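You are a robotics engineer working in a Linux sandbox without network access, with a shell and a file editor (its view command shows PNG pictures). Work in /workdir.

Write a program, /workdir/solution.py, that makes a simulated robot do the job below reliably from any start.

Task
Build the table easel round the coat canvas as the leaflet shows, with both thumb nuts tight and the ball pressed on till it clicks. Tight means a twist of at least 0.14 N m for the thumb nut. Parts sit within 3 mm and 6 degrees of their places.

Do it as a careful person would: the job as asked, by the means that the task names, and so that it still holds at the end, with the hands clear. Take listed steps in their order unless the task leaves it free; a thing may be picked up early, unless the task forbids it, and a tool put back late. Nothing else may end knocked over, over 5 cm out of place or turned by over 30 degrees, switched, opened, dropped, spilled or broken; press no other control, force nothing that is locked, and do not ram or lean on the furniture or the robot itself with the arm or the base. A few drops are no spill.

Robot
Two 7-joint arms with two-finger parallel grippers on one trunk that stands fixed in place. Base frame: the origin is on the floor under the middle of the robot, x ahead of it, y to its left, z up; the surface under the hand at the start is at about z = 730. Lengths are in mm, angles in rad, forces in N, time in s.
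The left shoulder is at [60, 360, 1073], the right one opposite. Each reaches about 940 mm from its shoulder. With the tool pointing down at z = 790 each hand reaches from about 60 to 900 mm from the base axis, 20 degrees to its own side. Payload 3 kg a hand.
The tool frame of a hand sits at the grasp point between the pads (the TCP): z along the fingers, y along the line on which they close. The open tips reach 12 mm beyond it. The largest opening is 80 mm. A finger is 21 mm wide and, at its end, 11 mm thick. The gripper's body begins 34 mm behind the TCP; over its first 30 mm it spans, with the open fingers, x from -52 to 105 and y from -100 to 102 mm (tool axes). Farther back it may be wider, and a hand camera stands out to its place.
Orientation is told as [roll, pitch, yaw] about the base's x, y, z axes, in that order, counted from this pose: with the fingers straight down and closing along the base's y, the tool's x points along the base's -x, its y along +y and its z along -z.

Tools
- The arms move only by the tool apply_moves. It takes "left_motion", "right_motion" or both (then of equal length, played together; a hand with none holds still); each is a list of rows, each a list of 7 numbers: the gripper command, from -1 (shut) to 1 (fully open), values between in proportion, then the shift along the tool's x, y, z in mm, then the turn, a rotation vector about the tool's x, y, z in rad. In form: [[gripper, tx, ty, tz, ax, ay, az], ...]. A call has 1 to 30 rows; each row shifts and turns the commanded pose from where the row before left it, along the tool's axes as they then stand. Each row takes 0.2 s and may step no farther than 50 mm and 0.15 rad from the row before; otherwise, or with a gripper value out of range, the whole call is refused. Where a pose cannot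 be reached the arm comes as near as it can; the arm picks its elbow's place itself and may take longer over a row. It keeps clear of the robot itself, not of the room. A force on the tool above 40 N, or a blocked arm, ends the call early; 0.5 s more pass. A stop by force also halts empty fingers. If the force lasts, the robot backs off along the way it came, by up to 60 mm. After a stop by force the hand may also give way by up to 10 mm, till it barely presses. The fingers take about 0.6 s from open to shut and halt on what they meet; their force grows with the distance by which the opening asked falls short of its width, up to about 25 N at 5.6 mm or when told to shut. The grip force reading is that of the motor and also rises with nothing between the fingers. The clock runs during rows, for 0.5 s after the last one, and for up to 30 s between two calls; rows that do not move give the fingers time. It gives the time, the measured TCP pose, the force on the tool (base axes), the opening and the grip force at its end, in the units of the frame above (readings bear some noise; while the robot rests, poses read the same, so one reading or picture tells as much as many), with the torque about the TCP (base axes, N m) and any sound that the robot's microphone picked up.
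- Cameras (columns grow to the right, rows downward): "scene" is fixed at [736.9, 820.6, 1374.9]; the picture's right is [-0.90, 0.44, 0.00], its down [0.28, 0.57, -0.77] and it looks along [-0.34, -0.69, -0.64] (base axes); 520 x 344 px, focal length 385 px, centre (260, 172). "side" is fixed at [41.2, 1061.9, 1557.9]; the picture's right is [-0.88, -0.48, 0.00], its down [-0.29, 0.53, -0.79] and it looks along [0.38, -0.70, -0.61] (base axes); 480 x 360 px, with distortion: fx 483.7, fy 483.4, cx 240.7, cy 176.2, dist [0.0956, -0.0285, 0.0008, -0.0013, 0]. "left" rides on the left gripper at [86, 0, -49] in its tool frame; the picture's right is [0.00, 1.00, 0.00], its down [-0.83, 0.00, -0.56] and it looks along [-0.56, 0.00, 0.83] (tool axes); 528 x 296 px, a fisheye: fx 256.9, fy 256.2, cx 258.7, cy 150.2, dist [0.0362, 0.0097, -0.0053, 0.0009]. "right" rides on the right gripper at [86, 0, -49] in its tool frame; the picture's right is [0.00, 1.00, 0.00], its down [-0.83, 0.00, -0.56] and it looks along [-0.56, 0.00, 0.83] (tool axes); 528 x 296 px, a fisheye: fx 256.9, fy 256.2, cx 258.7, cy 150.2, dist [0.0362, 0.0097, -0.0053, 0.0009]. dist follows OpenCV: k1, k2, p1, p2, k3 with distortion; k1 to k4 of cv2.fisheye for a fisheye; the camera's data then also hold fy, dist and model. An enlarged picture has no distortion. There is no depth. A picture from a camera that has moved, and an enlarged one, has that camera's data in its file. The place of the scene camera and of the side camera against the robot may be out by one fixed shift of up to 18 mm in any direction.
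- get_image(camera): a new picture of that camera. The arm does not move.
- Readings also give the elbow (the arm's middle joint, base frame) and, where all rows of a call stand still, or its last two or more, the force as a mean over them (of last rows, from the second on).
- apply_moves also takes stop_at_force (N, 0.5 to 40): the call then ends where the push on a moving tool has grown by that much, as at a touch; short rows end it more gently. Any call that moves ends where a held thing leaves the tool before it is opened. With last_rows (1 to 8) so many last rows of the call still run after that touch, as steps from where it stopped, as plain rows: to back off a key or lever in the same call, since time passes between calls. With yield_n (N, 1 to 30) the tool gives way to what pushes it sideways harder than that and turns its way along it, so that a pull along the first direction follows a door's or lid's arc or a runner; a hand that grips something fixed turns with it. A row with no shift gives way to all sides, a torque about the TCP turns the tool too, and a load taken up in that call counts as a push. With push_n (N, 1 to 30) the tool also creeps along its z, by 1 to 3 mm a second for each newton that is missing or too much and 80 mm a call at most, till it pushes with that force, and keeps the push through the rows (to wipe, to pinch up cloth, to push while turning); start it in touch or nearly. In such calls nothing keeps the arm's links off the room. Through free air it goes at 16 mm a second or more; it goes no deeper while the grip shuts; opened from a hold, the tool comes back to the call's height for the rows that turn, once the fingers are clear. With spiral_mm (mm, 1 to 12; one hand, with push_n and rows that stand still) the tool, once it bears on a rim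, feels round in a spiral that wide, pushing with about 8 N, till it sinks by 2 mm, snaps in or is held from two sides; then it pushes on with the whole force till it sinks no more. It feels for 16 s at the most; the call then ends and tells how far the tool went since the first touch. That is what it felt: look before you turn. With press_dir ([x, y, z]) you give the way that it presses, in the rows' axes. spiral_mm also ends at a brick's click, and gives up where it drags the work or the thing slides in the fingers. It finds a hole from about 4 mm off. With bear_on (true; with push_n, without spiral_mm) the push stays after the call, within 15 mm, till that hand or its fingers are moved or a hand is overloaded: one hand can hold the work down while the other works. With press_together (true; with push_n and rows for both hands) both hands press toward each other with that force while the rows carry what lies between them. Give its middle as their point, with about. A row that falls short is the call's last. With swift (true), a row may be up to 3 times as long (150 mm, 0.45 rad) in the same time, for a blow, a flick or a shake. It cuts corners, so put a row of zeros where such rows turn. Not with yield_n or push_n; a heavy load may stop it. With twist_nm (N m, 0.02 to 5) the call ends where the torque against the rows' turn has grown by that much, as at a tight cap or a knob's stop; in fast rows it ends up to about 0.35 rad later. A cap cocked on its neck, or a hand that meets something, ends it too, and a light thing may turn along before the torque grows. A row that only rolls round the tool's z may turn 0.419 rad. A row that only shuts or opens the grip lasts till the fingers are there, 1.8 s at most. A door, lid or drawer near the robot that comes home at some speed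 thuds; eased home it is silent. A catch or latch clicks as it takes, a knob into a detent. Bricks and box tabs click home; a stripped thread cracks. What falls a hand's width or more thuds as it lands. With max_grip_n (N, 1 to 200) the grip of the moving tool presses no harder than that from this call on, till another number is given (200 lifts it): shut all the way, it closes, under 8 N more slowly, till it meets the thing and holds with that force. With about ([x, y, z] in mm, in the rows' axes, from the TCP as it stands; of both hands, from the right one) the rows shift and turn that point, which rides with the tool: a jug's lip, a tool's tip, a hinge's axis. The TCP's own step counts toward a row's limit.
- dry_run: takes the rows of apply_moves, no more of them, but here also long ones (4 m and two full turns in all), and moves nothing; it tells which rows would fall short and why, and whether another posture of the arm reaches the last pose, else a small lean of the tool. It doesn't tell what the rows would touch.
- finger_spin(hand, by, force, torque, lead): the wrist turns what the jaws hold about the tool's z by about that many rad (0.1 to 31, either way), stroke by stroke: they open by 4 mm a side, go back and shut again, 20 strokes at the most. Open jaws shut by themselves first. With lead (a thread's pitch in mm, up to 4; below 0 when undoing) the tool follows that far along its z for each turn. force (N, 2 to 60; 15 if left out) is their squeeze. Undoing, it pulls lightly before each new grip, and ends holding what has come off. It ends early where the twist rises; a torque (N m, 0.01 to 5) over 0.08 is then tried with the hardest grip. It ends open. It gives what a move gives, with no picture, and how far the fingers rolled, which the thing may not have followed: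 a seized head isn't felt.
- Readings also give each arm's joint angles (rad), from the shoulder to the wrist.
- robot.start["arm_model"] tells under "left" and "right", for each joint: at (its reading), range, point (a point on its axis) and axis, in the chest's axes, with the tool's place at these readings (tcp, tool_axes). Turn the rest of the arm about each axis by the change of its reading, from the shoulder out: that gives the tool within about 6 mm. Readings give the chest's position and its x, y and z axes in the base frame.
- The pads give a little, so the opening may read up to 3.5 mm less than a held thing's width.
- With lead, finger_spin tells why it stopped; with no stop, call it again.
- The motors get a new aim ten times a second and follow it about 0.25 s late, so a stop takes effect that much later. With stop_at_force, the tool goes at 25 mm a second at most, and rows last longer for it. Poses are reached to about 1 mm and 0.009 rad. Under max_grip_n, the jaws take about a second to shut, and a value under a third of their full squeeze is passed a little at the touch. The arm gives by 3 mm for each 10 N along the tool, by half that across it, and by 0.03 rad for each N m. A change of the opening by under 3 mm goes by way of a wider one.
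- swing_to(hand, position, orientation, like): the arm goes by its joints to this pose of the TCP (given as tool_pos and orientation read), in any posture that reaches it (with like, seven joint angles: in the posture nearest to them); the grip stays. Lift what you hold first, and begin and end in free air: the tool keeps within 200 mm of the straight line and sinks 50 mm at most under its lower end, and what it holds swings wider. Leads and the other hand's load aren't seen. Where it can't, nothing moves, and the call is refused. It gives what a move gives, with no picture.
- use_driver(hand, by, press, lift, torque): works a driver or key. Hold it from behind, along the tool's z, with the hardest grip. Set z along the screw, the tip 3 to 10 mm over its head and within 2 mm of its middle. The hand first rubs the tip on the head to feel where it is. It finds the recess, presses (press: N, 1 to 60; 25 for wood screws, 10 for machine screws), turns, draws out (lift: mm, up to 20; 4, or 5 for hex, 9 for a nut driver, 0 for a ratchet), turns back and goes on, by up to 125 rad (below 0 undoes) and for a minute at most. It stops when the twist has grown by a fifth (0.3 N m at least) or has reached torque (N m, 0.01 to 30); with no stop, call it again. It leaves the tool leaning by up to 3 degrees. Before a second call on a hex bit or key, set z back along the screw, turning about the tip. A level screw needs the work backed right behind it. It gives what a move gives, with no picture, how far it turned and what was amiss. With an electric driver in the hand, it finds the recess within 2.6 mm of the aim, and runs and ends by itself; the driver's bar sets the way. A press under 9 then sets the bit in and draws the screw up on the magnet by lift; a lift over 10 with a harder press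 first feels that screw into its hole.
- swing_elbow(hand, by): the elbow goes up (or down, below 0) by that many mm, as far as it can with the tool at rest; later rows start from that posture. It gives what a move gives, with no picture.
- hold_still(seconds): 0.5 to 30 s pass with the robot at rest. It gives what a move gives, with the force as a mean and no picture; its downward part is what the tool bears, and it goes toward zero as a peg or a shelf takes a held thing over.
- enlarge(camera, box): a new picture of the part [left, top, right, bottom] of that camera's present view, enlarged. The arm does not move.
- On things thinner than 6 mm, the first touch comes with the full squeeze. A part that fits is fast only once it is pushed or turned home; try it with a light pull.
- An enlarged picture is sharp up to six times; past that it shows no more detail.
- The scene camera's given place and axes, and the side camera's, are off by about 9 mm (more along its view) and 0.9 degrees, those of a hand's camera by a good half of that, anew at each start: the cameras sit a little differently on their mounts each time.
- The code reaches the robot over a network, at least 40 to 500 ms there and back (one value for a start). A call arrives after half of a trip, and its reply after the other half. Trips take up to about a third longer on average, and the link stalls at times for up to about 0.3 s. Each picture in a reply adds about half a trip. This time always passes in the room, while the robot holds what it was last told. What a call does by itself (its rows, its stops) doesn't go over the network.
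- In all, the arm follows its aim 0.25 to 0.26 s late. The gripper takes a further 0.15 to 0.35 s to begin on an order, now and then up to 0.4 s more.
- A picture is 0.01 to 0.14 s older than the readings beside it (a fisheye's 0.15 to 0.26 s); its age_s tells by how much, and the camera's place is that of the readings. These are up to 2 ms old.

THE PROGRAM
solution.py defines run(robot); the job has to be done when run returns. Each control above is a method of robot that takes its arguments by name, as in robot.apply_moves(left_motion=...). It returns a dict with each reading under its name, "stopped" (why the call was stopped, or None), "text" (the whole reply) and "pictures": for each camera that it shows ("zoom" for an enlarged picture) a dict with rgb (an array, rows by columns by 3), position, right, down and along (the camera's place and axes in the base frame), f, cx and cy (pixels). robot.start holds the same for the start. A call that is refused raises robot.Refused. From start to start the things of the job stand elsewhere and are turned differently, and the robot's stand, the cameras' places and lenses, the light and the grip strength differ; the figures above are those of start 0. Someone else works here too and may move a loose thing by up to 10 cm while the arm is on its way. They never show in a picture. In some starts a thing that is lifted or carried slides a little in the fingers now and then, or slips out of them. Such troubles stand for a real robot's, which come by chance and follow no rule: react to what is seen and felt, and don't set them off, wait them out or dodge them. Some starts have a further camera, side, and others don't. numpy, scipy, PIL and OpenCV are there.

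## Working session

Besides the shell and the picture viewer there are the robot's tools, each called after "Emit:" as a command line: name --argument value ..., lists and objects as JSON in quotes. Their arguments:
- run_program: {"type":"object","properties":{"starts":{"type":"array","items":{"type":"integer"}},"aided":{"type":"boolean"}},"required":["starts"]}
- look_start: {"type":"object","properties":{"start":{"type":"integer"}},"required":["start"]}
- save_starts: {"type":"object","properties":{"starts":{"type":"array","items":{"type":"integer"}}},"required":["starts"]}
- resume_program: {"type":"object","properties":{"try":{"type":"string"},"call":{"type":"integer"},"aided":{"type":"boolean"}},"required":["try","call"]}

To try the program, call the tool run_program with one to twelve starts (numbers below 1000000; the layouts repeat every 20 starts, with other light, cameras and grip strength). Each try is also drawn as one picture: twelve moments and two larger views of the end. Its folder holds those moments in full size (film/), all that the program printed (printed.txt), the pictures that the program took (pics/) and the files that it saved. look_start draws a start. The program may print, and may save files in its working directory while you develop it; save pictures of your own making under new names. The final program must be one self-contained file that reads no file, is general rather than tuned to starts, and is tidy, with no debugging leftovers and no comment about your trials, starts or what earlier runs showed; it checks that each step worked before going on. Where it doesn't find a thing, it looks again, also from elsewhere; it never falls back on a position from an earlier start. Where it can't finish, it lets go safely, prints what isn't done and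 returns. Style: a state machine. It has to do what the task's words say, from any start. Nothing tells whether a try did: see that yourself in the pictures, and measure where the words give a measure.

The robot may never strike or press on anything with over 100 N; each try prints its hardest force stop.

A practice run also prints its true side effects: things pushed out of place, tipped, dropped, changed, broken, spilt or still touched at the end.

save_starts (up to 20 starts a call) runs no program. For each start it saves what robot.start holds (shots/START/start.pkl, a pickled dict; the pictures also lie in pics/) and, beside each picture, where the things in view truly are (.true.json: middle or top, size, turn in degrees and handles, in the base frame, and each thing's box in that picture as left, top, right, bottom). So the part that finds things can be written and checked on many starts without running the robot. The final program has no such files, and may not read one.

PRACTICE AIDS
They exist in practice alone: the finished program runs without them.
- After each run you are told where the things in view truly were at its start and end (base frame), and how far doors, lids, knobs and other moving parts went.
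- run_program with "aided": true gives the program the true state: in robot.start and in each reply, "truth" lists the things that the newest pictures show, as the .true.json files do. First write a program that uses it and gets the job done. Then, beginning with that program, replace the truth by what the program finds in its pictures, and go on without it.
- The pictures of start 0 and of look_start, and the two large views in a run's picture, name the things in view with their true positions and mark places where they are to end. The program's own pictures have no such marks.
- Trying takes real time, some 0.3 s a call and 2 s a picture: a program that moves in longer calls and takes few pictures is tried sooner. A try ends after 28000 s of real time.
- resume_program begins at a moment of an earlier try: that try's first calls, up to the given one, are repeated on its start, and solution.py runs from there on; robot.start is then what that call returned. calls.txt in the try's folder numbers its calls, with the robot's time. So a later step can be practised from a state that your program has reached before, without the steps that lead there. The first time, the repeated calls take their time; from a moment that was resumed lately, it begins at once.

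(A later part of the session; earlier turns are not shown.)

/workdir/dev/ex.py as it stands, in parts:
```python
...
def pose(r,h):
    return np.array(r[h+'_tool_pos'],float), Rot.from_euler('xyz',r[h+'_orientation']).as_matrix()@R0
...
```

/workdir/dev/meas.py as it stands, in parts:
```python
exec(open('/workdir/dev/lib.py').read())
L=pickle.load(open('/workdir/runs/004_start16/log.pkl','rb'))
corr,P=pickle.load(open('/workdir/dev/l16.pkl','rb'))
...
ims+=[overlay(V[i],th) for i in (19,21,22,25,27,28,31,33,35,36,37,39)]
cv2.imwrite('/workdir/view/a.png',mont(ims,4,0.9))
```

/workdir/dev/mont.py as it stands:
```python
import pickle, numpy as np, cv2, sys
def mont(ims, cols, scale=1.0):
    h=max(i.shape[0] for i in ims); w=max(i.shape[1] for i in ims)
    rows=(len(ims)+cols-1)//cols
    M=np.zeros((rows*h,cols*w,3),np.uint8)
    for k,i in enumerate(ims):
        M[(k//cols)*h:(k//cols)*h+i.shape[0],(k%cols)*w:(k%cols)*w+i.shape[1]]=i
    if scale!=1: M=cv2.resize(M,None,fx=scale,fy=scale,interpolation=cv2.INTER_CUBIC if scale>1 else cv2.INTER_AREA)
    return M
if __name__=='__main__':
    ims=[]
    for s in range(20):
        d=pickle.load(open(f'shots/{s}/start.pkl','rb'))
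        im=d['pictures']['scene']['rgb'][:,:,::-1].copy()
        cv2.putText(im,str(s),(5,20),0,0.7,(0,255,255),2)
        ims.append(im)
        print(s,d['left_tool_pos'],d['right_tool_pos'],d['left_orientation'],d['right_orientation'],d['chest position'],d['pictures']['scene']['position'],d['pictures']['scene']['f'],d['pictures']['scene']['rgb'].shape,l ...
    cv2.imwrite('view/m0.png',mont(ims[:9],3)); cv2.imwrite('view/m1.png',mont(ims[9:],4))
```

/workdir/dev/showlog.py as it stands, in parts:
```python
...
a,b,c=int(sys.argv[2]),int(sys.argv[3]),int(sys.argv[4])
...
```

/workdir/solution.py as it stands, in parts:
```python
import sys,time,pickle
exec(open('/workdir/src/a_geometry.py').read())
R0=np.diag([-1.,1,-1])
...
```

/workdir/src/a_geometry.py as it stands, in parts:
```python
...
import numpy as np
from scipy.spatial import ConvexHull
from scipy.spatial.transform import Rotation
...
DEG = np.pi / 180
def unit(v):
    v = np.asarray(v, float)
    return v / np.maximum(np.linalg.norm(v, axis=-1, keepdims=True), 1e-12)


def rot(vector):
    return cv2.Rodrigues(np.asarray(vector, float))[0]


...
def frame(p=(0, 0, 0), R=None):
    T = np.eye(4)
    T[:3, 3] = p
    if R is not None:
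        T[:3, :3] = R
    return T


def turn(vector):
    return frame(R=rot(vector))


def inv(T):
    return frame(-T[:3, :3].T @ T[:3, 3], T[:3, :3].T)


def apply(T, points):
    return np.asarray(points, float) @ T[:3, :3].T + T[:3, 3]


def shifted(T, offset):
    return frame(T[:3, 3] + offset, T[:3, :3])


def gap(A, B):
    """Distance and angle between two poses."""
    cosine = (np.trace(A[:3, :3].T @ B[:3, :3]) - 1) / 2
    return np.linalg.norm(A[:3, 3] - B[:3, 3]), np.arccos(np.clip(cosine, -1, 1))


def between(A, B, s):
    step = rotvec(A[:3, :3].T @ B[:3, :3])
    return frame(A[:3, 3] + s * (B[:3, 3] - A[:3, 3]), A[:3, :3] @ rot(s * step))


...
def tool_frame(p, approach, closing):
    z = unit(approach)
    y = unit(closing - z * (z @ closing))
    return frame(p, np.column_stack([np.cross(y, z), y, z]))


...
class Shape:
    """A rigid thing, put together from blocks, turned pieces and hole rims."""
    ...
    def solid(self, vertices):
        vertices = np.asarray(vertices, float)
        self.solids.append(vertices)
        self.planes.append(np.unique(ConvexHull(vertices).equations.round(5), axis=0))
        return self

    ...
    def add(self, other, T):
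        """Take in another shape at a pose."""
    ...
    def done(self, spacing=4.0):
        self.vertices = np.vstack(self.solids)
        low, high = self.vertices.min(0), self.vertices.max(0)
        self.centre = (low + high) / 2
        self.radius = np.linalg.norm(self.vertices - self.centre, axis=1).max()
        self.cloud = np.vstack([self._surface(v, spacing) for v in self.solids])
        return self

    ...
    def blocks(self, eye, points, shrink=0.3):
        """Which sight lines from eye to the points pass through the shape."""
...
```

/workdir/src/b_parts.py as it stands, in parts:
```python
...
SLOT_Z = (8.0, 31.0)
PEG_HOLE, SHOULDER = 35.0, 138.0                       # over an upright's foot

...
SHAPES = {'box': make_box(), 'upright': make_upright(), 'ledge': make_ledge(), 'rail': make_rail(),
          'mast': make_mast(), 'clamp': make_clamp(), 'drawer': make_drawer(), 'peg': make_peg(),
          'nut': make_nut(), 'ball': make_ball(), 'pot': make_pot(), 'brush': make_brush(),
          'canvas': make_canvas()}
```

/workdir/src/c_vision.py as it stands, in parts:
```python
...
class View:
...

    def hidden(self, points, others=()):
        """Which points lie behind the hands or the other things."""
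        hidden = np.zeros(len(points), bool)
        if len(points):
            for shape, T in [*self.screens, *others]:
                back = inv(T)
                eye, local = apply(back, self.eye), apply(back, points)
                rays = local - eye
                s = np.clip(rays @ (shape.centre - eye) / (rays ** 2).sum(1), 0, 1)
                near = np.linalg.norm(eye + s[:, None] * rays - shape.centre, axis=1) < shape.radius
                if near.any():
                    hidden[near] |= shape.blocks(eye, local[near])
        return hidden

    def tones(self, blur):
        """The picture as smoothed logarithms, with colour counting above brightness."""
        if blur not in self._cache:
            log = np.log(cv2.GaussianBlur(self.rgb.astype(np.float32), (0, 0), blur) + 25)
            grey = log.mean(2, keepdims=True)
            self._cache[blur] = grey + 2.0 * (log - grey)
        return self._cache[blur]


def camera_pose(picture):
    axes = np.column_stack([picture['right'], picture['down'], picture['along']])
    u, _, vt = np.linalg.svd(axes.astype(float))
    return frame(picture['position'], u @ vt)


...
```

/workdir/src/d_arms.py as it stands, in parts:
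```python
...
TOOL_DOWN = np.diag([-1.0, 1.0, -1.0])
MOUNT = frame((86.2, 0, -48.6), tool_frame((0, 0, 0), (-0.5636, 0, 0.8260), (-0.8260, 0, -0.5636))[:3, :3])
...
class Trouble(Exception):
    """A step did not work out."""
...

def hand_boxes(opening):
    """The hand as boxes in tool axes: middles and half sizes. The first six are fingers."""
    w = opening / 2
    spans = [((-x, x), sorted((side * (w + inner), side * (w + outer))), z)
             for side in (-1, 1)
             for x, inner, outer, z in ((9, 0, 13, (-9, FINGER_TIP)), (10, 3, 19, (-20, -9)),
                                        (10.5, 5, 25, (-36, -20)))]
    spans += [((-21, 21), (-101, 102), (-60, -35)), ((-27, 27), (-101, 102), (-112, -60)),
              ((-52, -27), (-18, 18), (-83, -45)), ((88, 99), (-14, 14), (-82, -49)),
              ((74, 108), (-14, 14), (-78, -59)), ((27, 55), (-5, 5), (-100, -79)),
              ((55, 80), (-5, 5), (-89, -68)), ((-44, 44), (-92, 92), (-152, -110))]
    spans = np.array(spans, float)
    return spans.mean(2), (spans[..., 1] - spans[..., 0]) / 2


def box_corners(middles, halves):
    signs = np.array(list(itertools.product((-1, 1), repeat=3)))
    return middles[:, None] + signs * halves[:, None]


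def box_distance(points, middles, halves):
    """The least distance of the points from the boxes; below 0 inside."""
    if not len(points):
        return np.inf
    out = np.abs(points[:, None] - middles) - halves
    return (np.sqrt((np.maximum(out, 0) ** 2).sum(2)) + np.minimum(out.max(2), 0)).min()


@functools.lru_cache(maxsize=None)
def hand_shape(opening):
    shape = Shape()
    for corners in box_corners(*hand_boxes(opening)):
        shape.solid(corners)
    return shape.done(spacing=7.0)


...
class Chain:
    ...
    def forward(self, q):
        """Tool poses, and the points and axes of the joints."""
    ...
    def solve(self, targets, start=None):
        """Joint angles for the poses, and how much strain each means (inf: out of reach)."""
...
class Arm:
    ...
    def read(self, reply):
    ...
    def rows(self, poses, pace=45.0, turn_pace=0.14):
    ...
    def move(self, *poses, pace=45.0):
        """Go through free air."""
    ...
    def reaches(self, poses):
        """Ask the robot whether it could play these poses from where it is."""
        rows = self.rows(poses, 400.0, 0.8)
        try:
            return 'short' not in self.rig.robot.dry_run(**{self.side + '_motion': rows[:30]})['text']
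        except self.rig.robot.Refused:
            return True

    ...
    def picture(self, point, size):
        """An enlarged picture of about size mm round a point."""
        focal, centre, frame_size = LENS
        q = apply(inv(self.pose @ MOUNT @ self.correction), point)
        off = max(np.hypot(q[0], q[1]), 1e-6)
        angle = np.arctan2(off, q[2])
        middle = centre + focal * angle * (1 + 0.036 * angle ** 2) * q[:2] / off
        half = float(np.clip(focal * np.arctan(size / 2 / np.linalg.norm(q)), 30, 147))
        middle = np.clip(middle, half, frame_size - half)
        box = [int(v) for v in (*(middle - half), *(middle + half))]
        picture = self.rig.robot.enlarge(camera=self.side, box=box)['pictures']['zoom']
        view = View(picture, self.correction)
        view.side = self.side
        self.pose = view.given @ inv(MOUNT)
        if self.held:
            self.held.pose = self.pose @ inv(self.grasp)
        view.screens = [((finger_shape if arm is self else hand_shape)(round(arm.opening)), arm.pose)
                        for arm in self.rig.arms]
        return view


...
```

```bash
cd /workdir && cat dev/showlog.py && python3 - <<'E'
exec(open('dev/lib.py').read())
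L=pickle.load(open('runs/004_start16/log.pkl','rb'))
print(type(L),len(L),type(L[0]), [type(x) for x in L[0]] if not isinstance(L[0],dict) else L[0].keys())
ims=[]
for i,l in enumerate(L):
    p=l[1] if not isinstance(l,dict) else l
    if 'pictures' in p: p=p['pictures']['zoom']
    if 'rgb' not in p: p=list(p.values())[0]
    im=p['rgb'][::-1,::-1,::-1].copy(); cv2.putText(im,str(i),(5,30),0,1,(0,255,255),2); ims.append(im)
cv2.imwrite('view/a.png',mont(ims,7,0.5))
E
```

```text
import cv2,pickle,numpy as np,sys
sys.path.insert(0,'/workdir/dev')
from mont import mont
L=pickle.load(open(sys.argv[1]+'/log.pkl','rb'))
a,b,c=int(sys.argv[2]),int(sys.argv[3]),int(sys.argv[4])
ims=[]
for i,l in list(enumerate(L))[a:b]:
    im=l[2]['rgb'][::-1,::-1,::-1].copy(); cv2.putText(im,f'{i} {l[0]}',(5,20),0,0.6,(0,255,255),2); ims.append(im)
cv2.imwrite(sys.argv[5],mont(ims,c,float(sys.argv[6]) if len(sys.argv)>6 else 1))
<class 'list'> 41 <class 'tuple'> [<class 'str'>, <class 'str'>, <class 'dict'>, <class 'numpy.ndarray'>, <class 'numpy.ndarray'>, <class 'list'>]Traceback (most recent call last):
  File "<stdin>", line 8, in <module>
AttributeError: 'str' object has no attribute 'values'
```

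```bash
cd /workdir && python3 dev/showlog.py runs/004_start16 0 41 7 view/a.png 0.5
```

```text
(no output)
```

View /workdir/view/a.png

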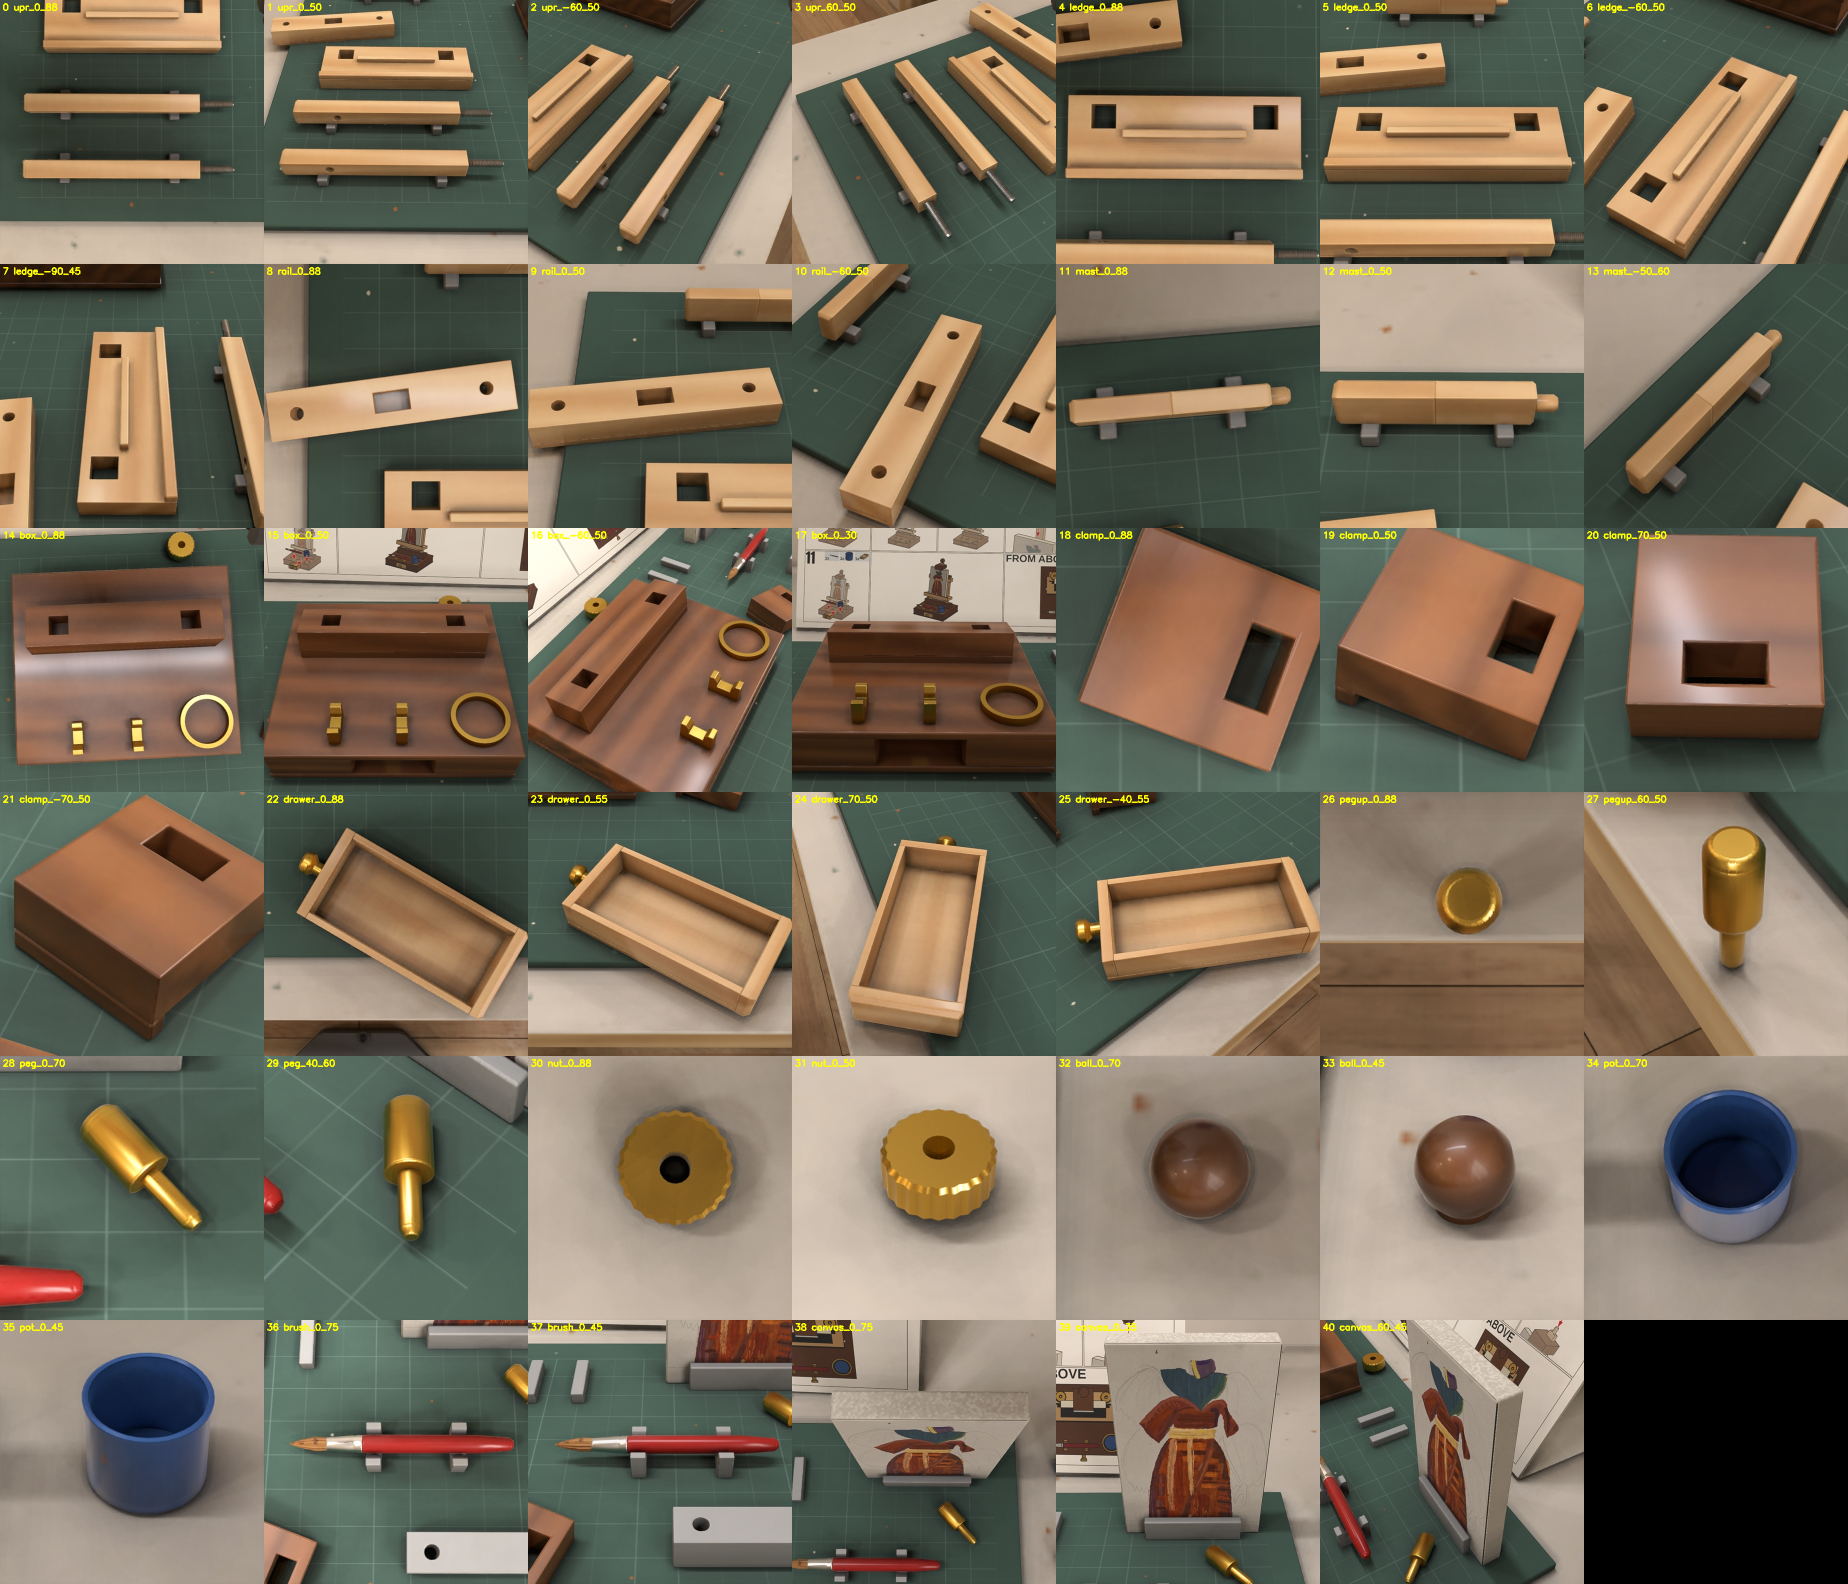

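```bash
cd /workdir && python3 - <<'E'
import re
s=open('src/d_arms.py').read()
old=s[s.index('def box_distance'):s.index('@functools.lru_cache(maxsize=None)\ndef hand_shape')]
new='''def box_distance(points, middles, halves):
    """Each point's distance from the nearest of the boxes; below 0 inside."""
    out = np.abs(points[:, None] - middles) - halves
    return (np.sqrt((np.maximum(out, 0) ** 2).sum(2)) + np.minimum(out.max(2), 0)).min(1)


'''
s=s.replace(old,new)
s=s.replace('def hand_boxes(opening):','@functools.lru_cache(maxsize=None)\ndef hand_boxes(opening):')
open('src/d_arms.py','w').write(s)
s=open('src/a_geometry.py').read()
s=s.replace('from scipy.spatial import ConvexHull','from scipy.spatial import ConvexHull, cKDTree')
open('src/a_geometry.py','w').write(s)
E
cat > src/e_world.py <<'E'
# ---------------------------------------------------------------------------
# What stands where, and how an arm gets about between it
# ---------------------------------------------------------------------------

TABLE_HEIGHT = 730.0
FAR = 40.0                 # clearances are not told apart beyond this


class Thing:
    """Something in the room, with its best known pose."""

    def __init__(self, kind, pose):
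        self.kind, self.pose = kind, pose

    @property
    def shape(self):
        return SHAPES[self.kind]

    @property
    def centre(self):
        return apply(self.pose, self.shape.centre)


class World:
    """The table with all that has been found on it."""

    def __init__(self):
        self.things = []
        self.mat = None

    def floor(self, points):
        """The height of the mat or the table under the points."""
        points = np.asarray(points, float)
        if not self.mat:
            return np.full(points.shape[:-1], TABLE_HEIGHT + MAT_THICKNESS)
        off_mat = (np.abs(apply(inv(self.mat.pose), points)[..., :2]) > MAT_HALF).any(-1)
        return self.mat.pose[2, 3] - MAT_THICKNESS * off_mat

    def solids(self, *but):
        return [(thing.shape, thing.pose) for thing in self.things if thing not in but]


class Space:
    """What one arm has to keep clear of at the moment."""

    def __init__(self, world, arm, but=(), more=(), alone=False):
        self.world, self.arm = world, arm
        other = arm.rig.other(arm)
        solids = [*world.solids(arm.held, *but), *more]
        self.balls, self.radii = np.zeros((0, 3)), np.zeros(0)
        if not alone:
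            solids.append((hand_shape(round(other.opening)), other.pose))
            self.balls, self.radii = other.chain.links(other.q)
        self.cloud = np.vstack([np.zeros((1, 3))] + [apply(T, shape.cloud) for shape, T in solids])
        self.tree = cKDTree(self.cloud, balanced_tree=False)

    def height(self, pose, opening):
        """How far the hand's lowest point is over the table."""
        corners = apply(pose, box_corners(*hand_boxes(round(opening))).reshape(-1, 3))
        return (corners[:, 2] - self.world.floor(corners)).min()

    def hand(self, pose, opening, far=FAR):
        """The hand's distance from all but the table."""
        boxes, back = hand_boxes(round(opening)), inv(pose)
        near = apply(back, self.cloud[self.tree.query_ball_point(apply(pose, (15, 0, -70)), 135 + far)])
        near = near[(np.abs(near - (28, 0, -71)) < np.add((80, 102, 81), far)).all(1)]
        return min(box_distance(near, *boxes).min(initial=far),
                   (box_distance(apply(back, self.balls), *boxes) - self.radii).min(initial=far))

    def load(self, shape, pose):
        """A carried part's distance from other things, and its height over the table."""
        points = apply(pose, shape.cloud[::1 + len(shape.cloud) // 250])
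        distance = min(self.tree.query(points, distance_upper_bound=FAR)[0].min(), FAR)
        return distance, (points[:, 2] - self.world.floor(points)).min()

    def links(self, q):
        """The arm's distance from everything."""
        balls, radii = self.arm.chain.links(q)
        apart = np.linalg.norm(balls[:, None] - self.balls, axis=2) - radii[:, None] - self.radii
        return min((self.tree.query(balls, distance_upper_bound=120)[0] - radii).min(), apart.min(initial=FAR),
                   (balls[:, 2] - radii - self.world.floor(balls)).min())

    def room(self, pose, q):
        """Distance from things and height over the table, of the arm as it is loaded now."""
        arm = self.arm
        room = np.array([min(self.hand(pose, arm.opening), self.links(q)), self.height(pose, arm.opening)])
        if arm.held:
            room = np.minimum(room, self.load(arm.held.shape, pose @ inv(arm.grasp)))
        return room


def joint_path(arm, postures, goal):
    """Tool poses and postures along straight moves of the joints, ending just at goal."""
    chain, steps = arm.chain, [postures[0]]
    for a, b in zip(postures, postures[1:]):
        probe = chain.forward(np.linspace(a, b, 9))[0]
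        size = max(max(d / 38, angle / 0.125) for d, angle in map(gap, probe, probe[1:]))
        steps += list(np.linspace(a, b, int(8 * size) + 2)[1:])
    poses = chain.forward(np.array(steps))[0]
    first, last = inv(poses[0]) @ arm.pose, inv(poses[-1]) @ goal
    return [T @ between(first, last, s) for T, s in zip(poses, np.linspace(0, 1, len(poses)))], steps


def routes(arm, goal):
    """Lists of poses to go by on the way to goal, the plainest first."""
    start, shoulder = arm.pose, arm.chain.points[1]
    yield []

    def raised(pose, height, inward=0.0):
        offset = inward * unit((shoulder - pose[:3, 3]) * (1, 1, 0))
        return shifted(pose, offset + max(height - pose[2, 3], 0) * Z)

    low, high = sorted((start[2, 3], goal[2, 3]))
    heights = sorted({high, high + 50, *(h for h in (900, 980, 1060, 1130, 1200) if h > high + 80)})
    for height in heights:
        yield [raised(start, height), raised(goal, height)]
        for inward in (90, 200):
            yield [raised(start, height, inward), raised(goal, height, inward)]
    for height, back in itertools.product(heights[1:], (60, 130)):
        out, into = start @ frame(-back * Z), goal @ frame(-back * Z)
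        yield [out, raised(out, height, back), raised(into, height, back), into]
    rest = rest_pose(arm)
    for lift in (0, 60, 140):
        yield [shifted(start, lift * Z), rest, shifted(goal, lift * Z)]


def rest_pose(arm):
    return frame((340, 0, TABLE_HEIGHT + 420) + 450 * arm.outward, TOOL_DOWN)


def plan_travel(world, arm, goal):
    """The poses and postures of a clear way to goal, or None."""
    space = Space(world, arm)
    (last,), (strain,) = arm.chain.solve(goal)
    if np.isinf(strain):
        return None
    ends = [(pose, space.room(pose, q)) for pose, q in ((arm.pose, arm.q), (goal, last))]

    def clear(pose, q, wanted):
        for end, room in ends:
            distance, angle = gap(end, pose)
            wanted = np.minimum(wanted, room - 2 + 0.2 * max(distance - 20, 0))
        return (space.room(pose, q) >= wanted).all()

    for wanted in ((30, 65), (14, 45)):
        for route in routes(arm, goal):
            postures = [arm.q, last]
            if route:
                starts = [arm.q if 2 * i < len(route) else last for i in range(len(route))]
                between_them, strains = arm.chain.solve(np.array(route), np.array(starts))
                if strains.max() > strain + 3:
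                    continue
                postures = [arm.q, *between_them, last]
            poses, steps = joint_path(arm, postures, goal)
            order = np.argsort(np.arange(len(poses)) % 4, kind='stable')
            if all(clear(poses[i], steps[i], np.array(wanted)) for i in order):
                return poses, steps
    return None


def travel(world, arm, goal):
    """Take the hand to a pose through free air."""
    distance, angle = gap(arm.pose, goal)
    if distance < 2 and angle < 0.015:
        return
    way = plan_travel(world, arm, goal)
    if not way:
        raise Trouble(f'the {arm.side} arm finds no clear way')
    arm.move(*way[0][1:])


def park(world, arm):
    travel(world, arm, rest_pose(arm))


@functools.lru_cache(maxsize=None)
def view_stations(elevations):
    """Camera poses at unit distance that look at the origin."""
    stations = []
    for elevation, azimuth, roll in itertools.product(elevations, range(0, 360, 24), (-35, 0, 35)):
        a, e = azimuth * DEG, elevation * DEG
        along = np.array([np.cos(a) * np.cos(e), np.sin(a) * np.cos(e), -np.sin(e)])
        aside = np.clip((elevation - 56) * 0.4, -5, 12) * DEG
        stations.append(tool_frame(-along, along, Z) @ turn(roll * DEG * Z) @ turn(-aside * X))
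    return np.array(stations)


def go_and_see(world, arm, points, distance, dislike, but=(), more=(), elevations=(84, 68, 54, 41, 29)):
    """Take the hand's camera to where it sees the points well.

    dislike gives a cost for each direction from the points to the camera.
    """
    middle = points.mean(0)
    cameras = np.vstack([view_stations(elevations)] * 2)
    directions = cameras[:, :3, 3].copy()
    stretch = np.repeat((1.0, 1.45), len(cameras) // 2)
    cameras[:, :3, 3] = middle + distance * stretch[:, None] * directions
    poses = cameras @ inv(MOUNT @ arm.correction)
    postures, strains = arm.chain.solve(poses)
    costs = strains + dislike(directions) + 1.2 * (stretch - 1) + 0.12 * np.abs(postures - arm.q).max(1)
    space, other = Space(world, arm, more=more), arm.rig.other(arm)
    screens = [*world.solids(*but), (hand_shape(round(other.opening)), other.pose)]
    good = []
    for i in np.argsort(costs):
        if np.isinf(costs[i]) or (len(good) > 3 and costs[i] > sorted(good)[1][0]):
            break
        if (space.room(poses[i], postures[i]) > (28, 55)).all():
            good.append((costs[i] + 4 * screened(cameras[i, :3, 3], points, screens).mean(), i))
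    for _, i in sorted(good)[:8]:
        way = plan_travel(world, arm, poses[i])
        if way and arm.reaches(way[0][1:]):
            return arm.move(*way[0][1:])
    raise Trouble(f'the {arm.side} hand finds no place to look from')
E
python3 - <<'E'
s=open('/workdir/src/c_vision.py').read()
old=s[s.index('    def hidden(self'):s.index('    def tones(')]
new='''    def hidden(self, points, others=()):
        """Which points lie behind the hands or the other things."""
        return screened(self.eye, points, [*self.screens, *others])

'''
s=s.replace(old,new)
s=s.replace('def camera_pose(picture):','''def screened(eye, points, solids):
    """Which points cannot be seen from eye for the solids, a list of (shape, pose)."""
    hidden = np.zeros(len(points), bool)
    rays = points - eye
    for shape, T in solids if len(points) else ():
        centre = apply(T, shape.centre) - eye
        s = np.clip(rays @ centre / (rays ** 2).sum(1), 0, 1)
        near = np.linalg.norm(s[:, None] * rays - centre, axis=1) < shape.radius
        if near.any():
            back = inv(T)
            hidden[near] |= shape.blocks(apply(back, eye), apply(back, points[near]))
    return hidden


def camera_pose(picture):''')
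open('/workdir/src/c_vision.py','w').write(s)
s=open('/workdir/src/b_parts.py').read()
s=s.replace("PEG_HOLE, SHOULDER =","MAT_HALF, MAT_THICKNESS = np.array([170.0, 350.0]), 8.0\nPEG_HOLE, SHOULDER =")
open('/workdir/src/b_parts.py','w').write(s)
s=open('/workdir/src/d_arms.py').read()
s=s.replace("""        rows = self.rows(poses, 400.0, 0.8)
        try:
            return 'short' not in self.rig.robot.dry_run(**{self.side + '_motion': rows[:30]})['text']
""","""        rows = self.rows(poses[::-1 - len(poses) // 24][::-1], 400.0, 0.8)
        try:
            return 'short' not in self.rig.robot.dry_run(**{self.side + '_motion': rows[:30]})['text']
""")
open('/workdir/src/d_arms.py','w').write(s)
E
python3 - <<'E'
import json,glob
for s in (0,1,7,8,15):
    for f in sorted(glob.glob(f'/workdir/shots/{s}/pics/*.true.json')):
        d=json.load(open(f))
        if s==0 and 'scene' in f: print(d.keys(),[ (k,v) for k,v in d.items() if k!='things'])
        for t in d['things']:
            if 'leaf' in t['name'] or 'mat' in t['name']: print(s,f[-20:],t)
E
tail -30 runs/007_start16/printed.txt | cut -c1-250
```

```text
dict_keys(['time_s', 'things']) [('time_s', 0.0)]
15 s/000_left.true.json {'name': 'easel work mat', 'centre': [690.0, 130.0, 744.0], 'size': [700.0, 340.0, 28.0], 'yaw': -90.0, 'tilt': 0, 'foot_top_z': [730.0, 758.0], 'box': [-5, 103, 365, 246]}
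15 /000_right.true.json {'name': 'easel work mat', 'centre': [690.0, 130.0, 744.0], 'size': [700.0, 340.0, 28.0], 'yaw': -90.0, 'tilt': 0, 'foot_top_z': [730.0, 758.0], 'box': [239, -50, 566, 160]}
15 /000_scene.true.json {'name': 'easel work mat', 'centre': [690.0, 130.0, 744.0], 'size': [700.0, 340.0, 28.0], 'yaw': -90.0, 'tilt': 0, 'foot_top_z': [730.0, 758.0], 'box': [128, 57, 327, 327]}
15 s/000_side.true.json {'name': 'easel work mat', 'centre': [690.0, 130.0, 744.0], 'size': [700.0, 340.0, 28.0], 'yaw': -90.0, 'tilt': 0, 'foot_top_z': [730.0, 758.0], 'box': [96, 93, 401, 354]}
```

```bash
cd /workdir && cat > build.py <<'E'
"""build.py            -> final solution.py
   build.py dev/x.py   -> src + that script (development)"""
import glob,sys
text='\n\n'.join(open(f).read() for f in sorted(glob.glob('/workdir/src/*.py')))
for extra in sys.argv[1:]: text+='\n\n'+(open(extra).read() if extra.endswith('.py') else extra+'\n')
compile(text,'solution.py','exec')
open('/workdir/solution.py','w').write(text)
print(len(text.splitlines()),'lines')
E
cat > dev/collect.py <<'E'
import pickle,json,re,os,time
def run(robot):
    cv2.setNumThreads(1)
    rig=Rig(robot); world=World(); log=[]
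    start=int(re.search(r'start(\d+)',os.getcwd()).group(1))
    T={t['name']:t for f in ('side','left','right','scene') if os.path.exists(f'/workdir/shots/{start%20}/pics/000_{f}.true.json') for t in json.load(open(f'/workdir/shots/{start%20}/pics/000_{f}.true.json'))['things']}
    b=np.array(T['easel box']['centre']); b[2]=738
    def shot(tag,arm,p,size):
        v=arm.picture(np.array(p,float),size); log.append((tag,arm.side,dict(rgb=v.rgb,f=v.f,cx=v.middle[0],cy=v.middle[1],position=v.given[:3,3],right=v.given[:3,0],down=v.given[:3,1],along=v.given[:3,2]),[(a.pose,a.opening) for a in rig.arms]))
    L,R=rig.arms
    for arm in rig.arms: arm.move(shifted(arm.pose,60*Z))
    park(world,R); park(world,L)
    for arm in rig.arms:
        travel(world,arm,frame((400,0,1230)+260*arm.outward,TOOL_DOWN)@turn(0.1*Y))
    for arm in rig.arms:
        for y in (-260,260): shot('first',arm,arm.pose[:3,3]*(0,1,0)+(620,y,738),900)
    SHAPES['leaf']=Shape().solid([(x,y,z) for y in (-230,230) for x,z in ((150,0),(360,0),(300,270),(360,270))]).done(12)
    world.things=[Thing('box',frame(b)),Thing('canvas',frame(b+(82.5,-275,0))),Thing('leaf',frame(b+(0,-30,-8)))]
    m=b+(-47.5,0,0)
    for arm,st in ((L,[(-230,230),(0,120)]),(R,[(-230,-150),(-220,-420),(0,-330)])):
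        park(world,rig.other(arm))
        for dx,dy in st:
            P=frame(m+(dx+86,dy,400),TOOL_DOWN)@turn(0.12*Y)
            for k in range(20):
                if arm.chain.solve(P)[1][0]<1.0: break
                P=shifted(P,15*unit((arm.chain.points[1]-P[:3,3])*(1,1,0)))
            travel(world,arm,P)
            for y in (-190,190): shot('survey',arm,P[:3,3]*(1,1,0)+(60,y,738),520)
        box=world.things[0]; pts=apply(box.pose,box.shape.points[::8])
        for az,el in ((-55,50),(0,32),(55,50),(0,84)):
            want=np.array([-np.cos(az*DEG)*np.cos(el*DEG),np.sin(az*DEG)*np.cos(el*DEG),np.sin(el*DEG)])
            t0=time.process_time()
            go_and_see(world,arm,pts,270,lambda d:3*np.linalg.norm(d-want,axis=1),but=[box])
            shot('box',arm,box.centre,270)
            print(arm.side,az,el,unit(log[-1][2]['position']-box.centre).round(2),round(time.process_time()-t0,2),(arm.q-arm.chain.solve(arm.pose)[0][0]).round(2),file=open('log.txt','a'))
    pickle.dump(log,open('log.pkl','wb'))
E
python3 build.py dev/collect.py; python3 -c "
exec(open('dev/lib.py').read())
print((TOOL_DOWN@rot(0.1*Y))[:,2], (TOOL_DOWN@rot(0.1*Y)@MOUNT[:3,:3])[:,2]); print(view_stations((54,))[1]@inv(MOUNT))"
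```

```text
1065 lines
[-0.1  0.  -1. ] [ 0.48  0.   -0.88]
[[ -1.     0.     0.02  86.36]
 [  0.     1.     0.     0.  ]
 [ -0.02   0.    -1.   -46.44]
 [  0.     0.     0.     1.  ]]
```

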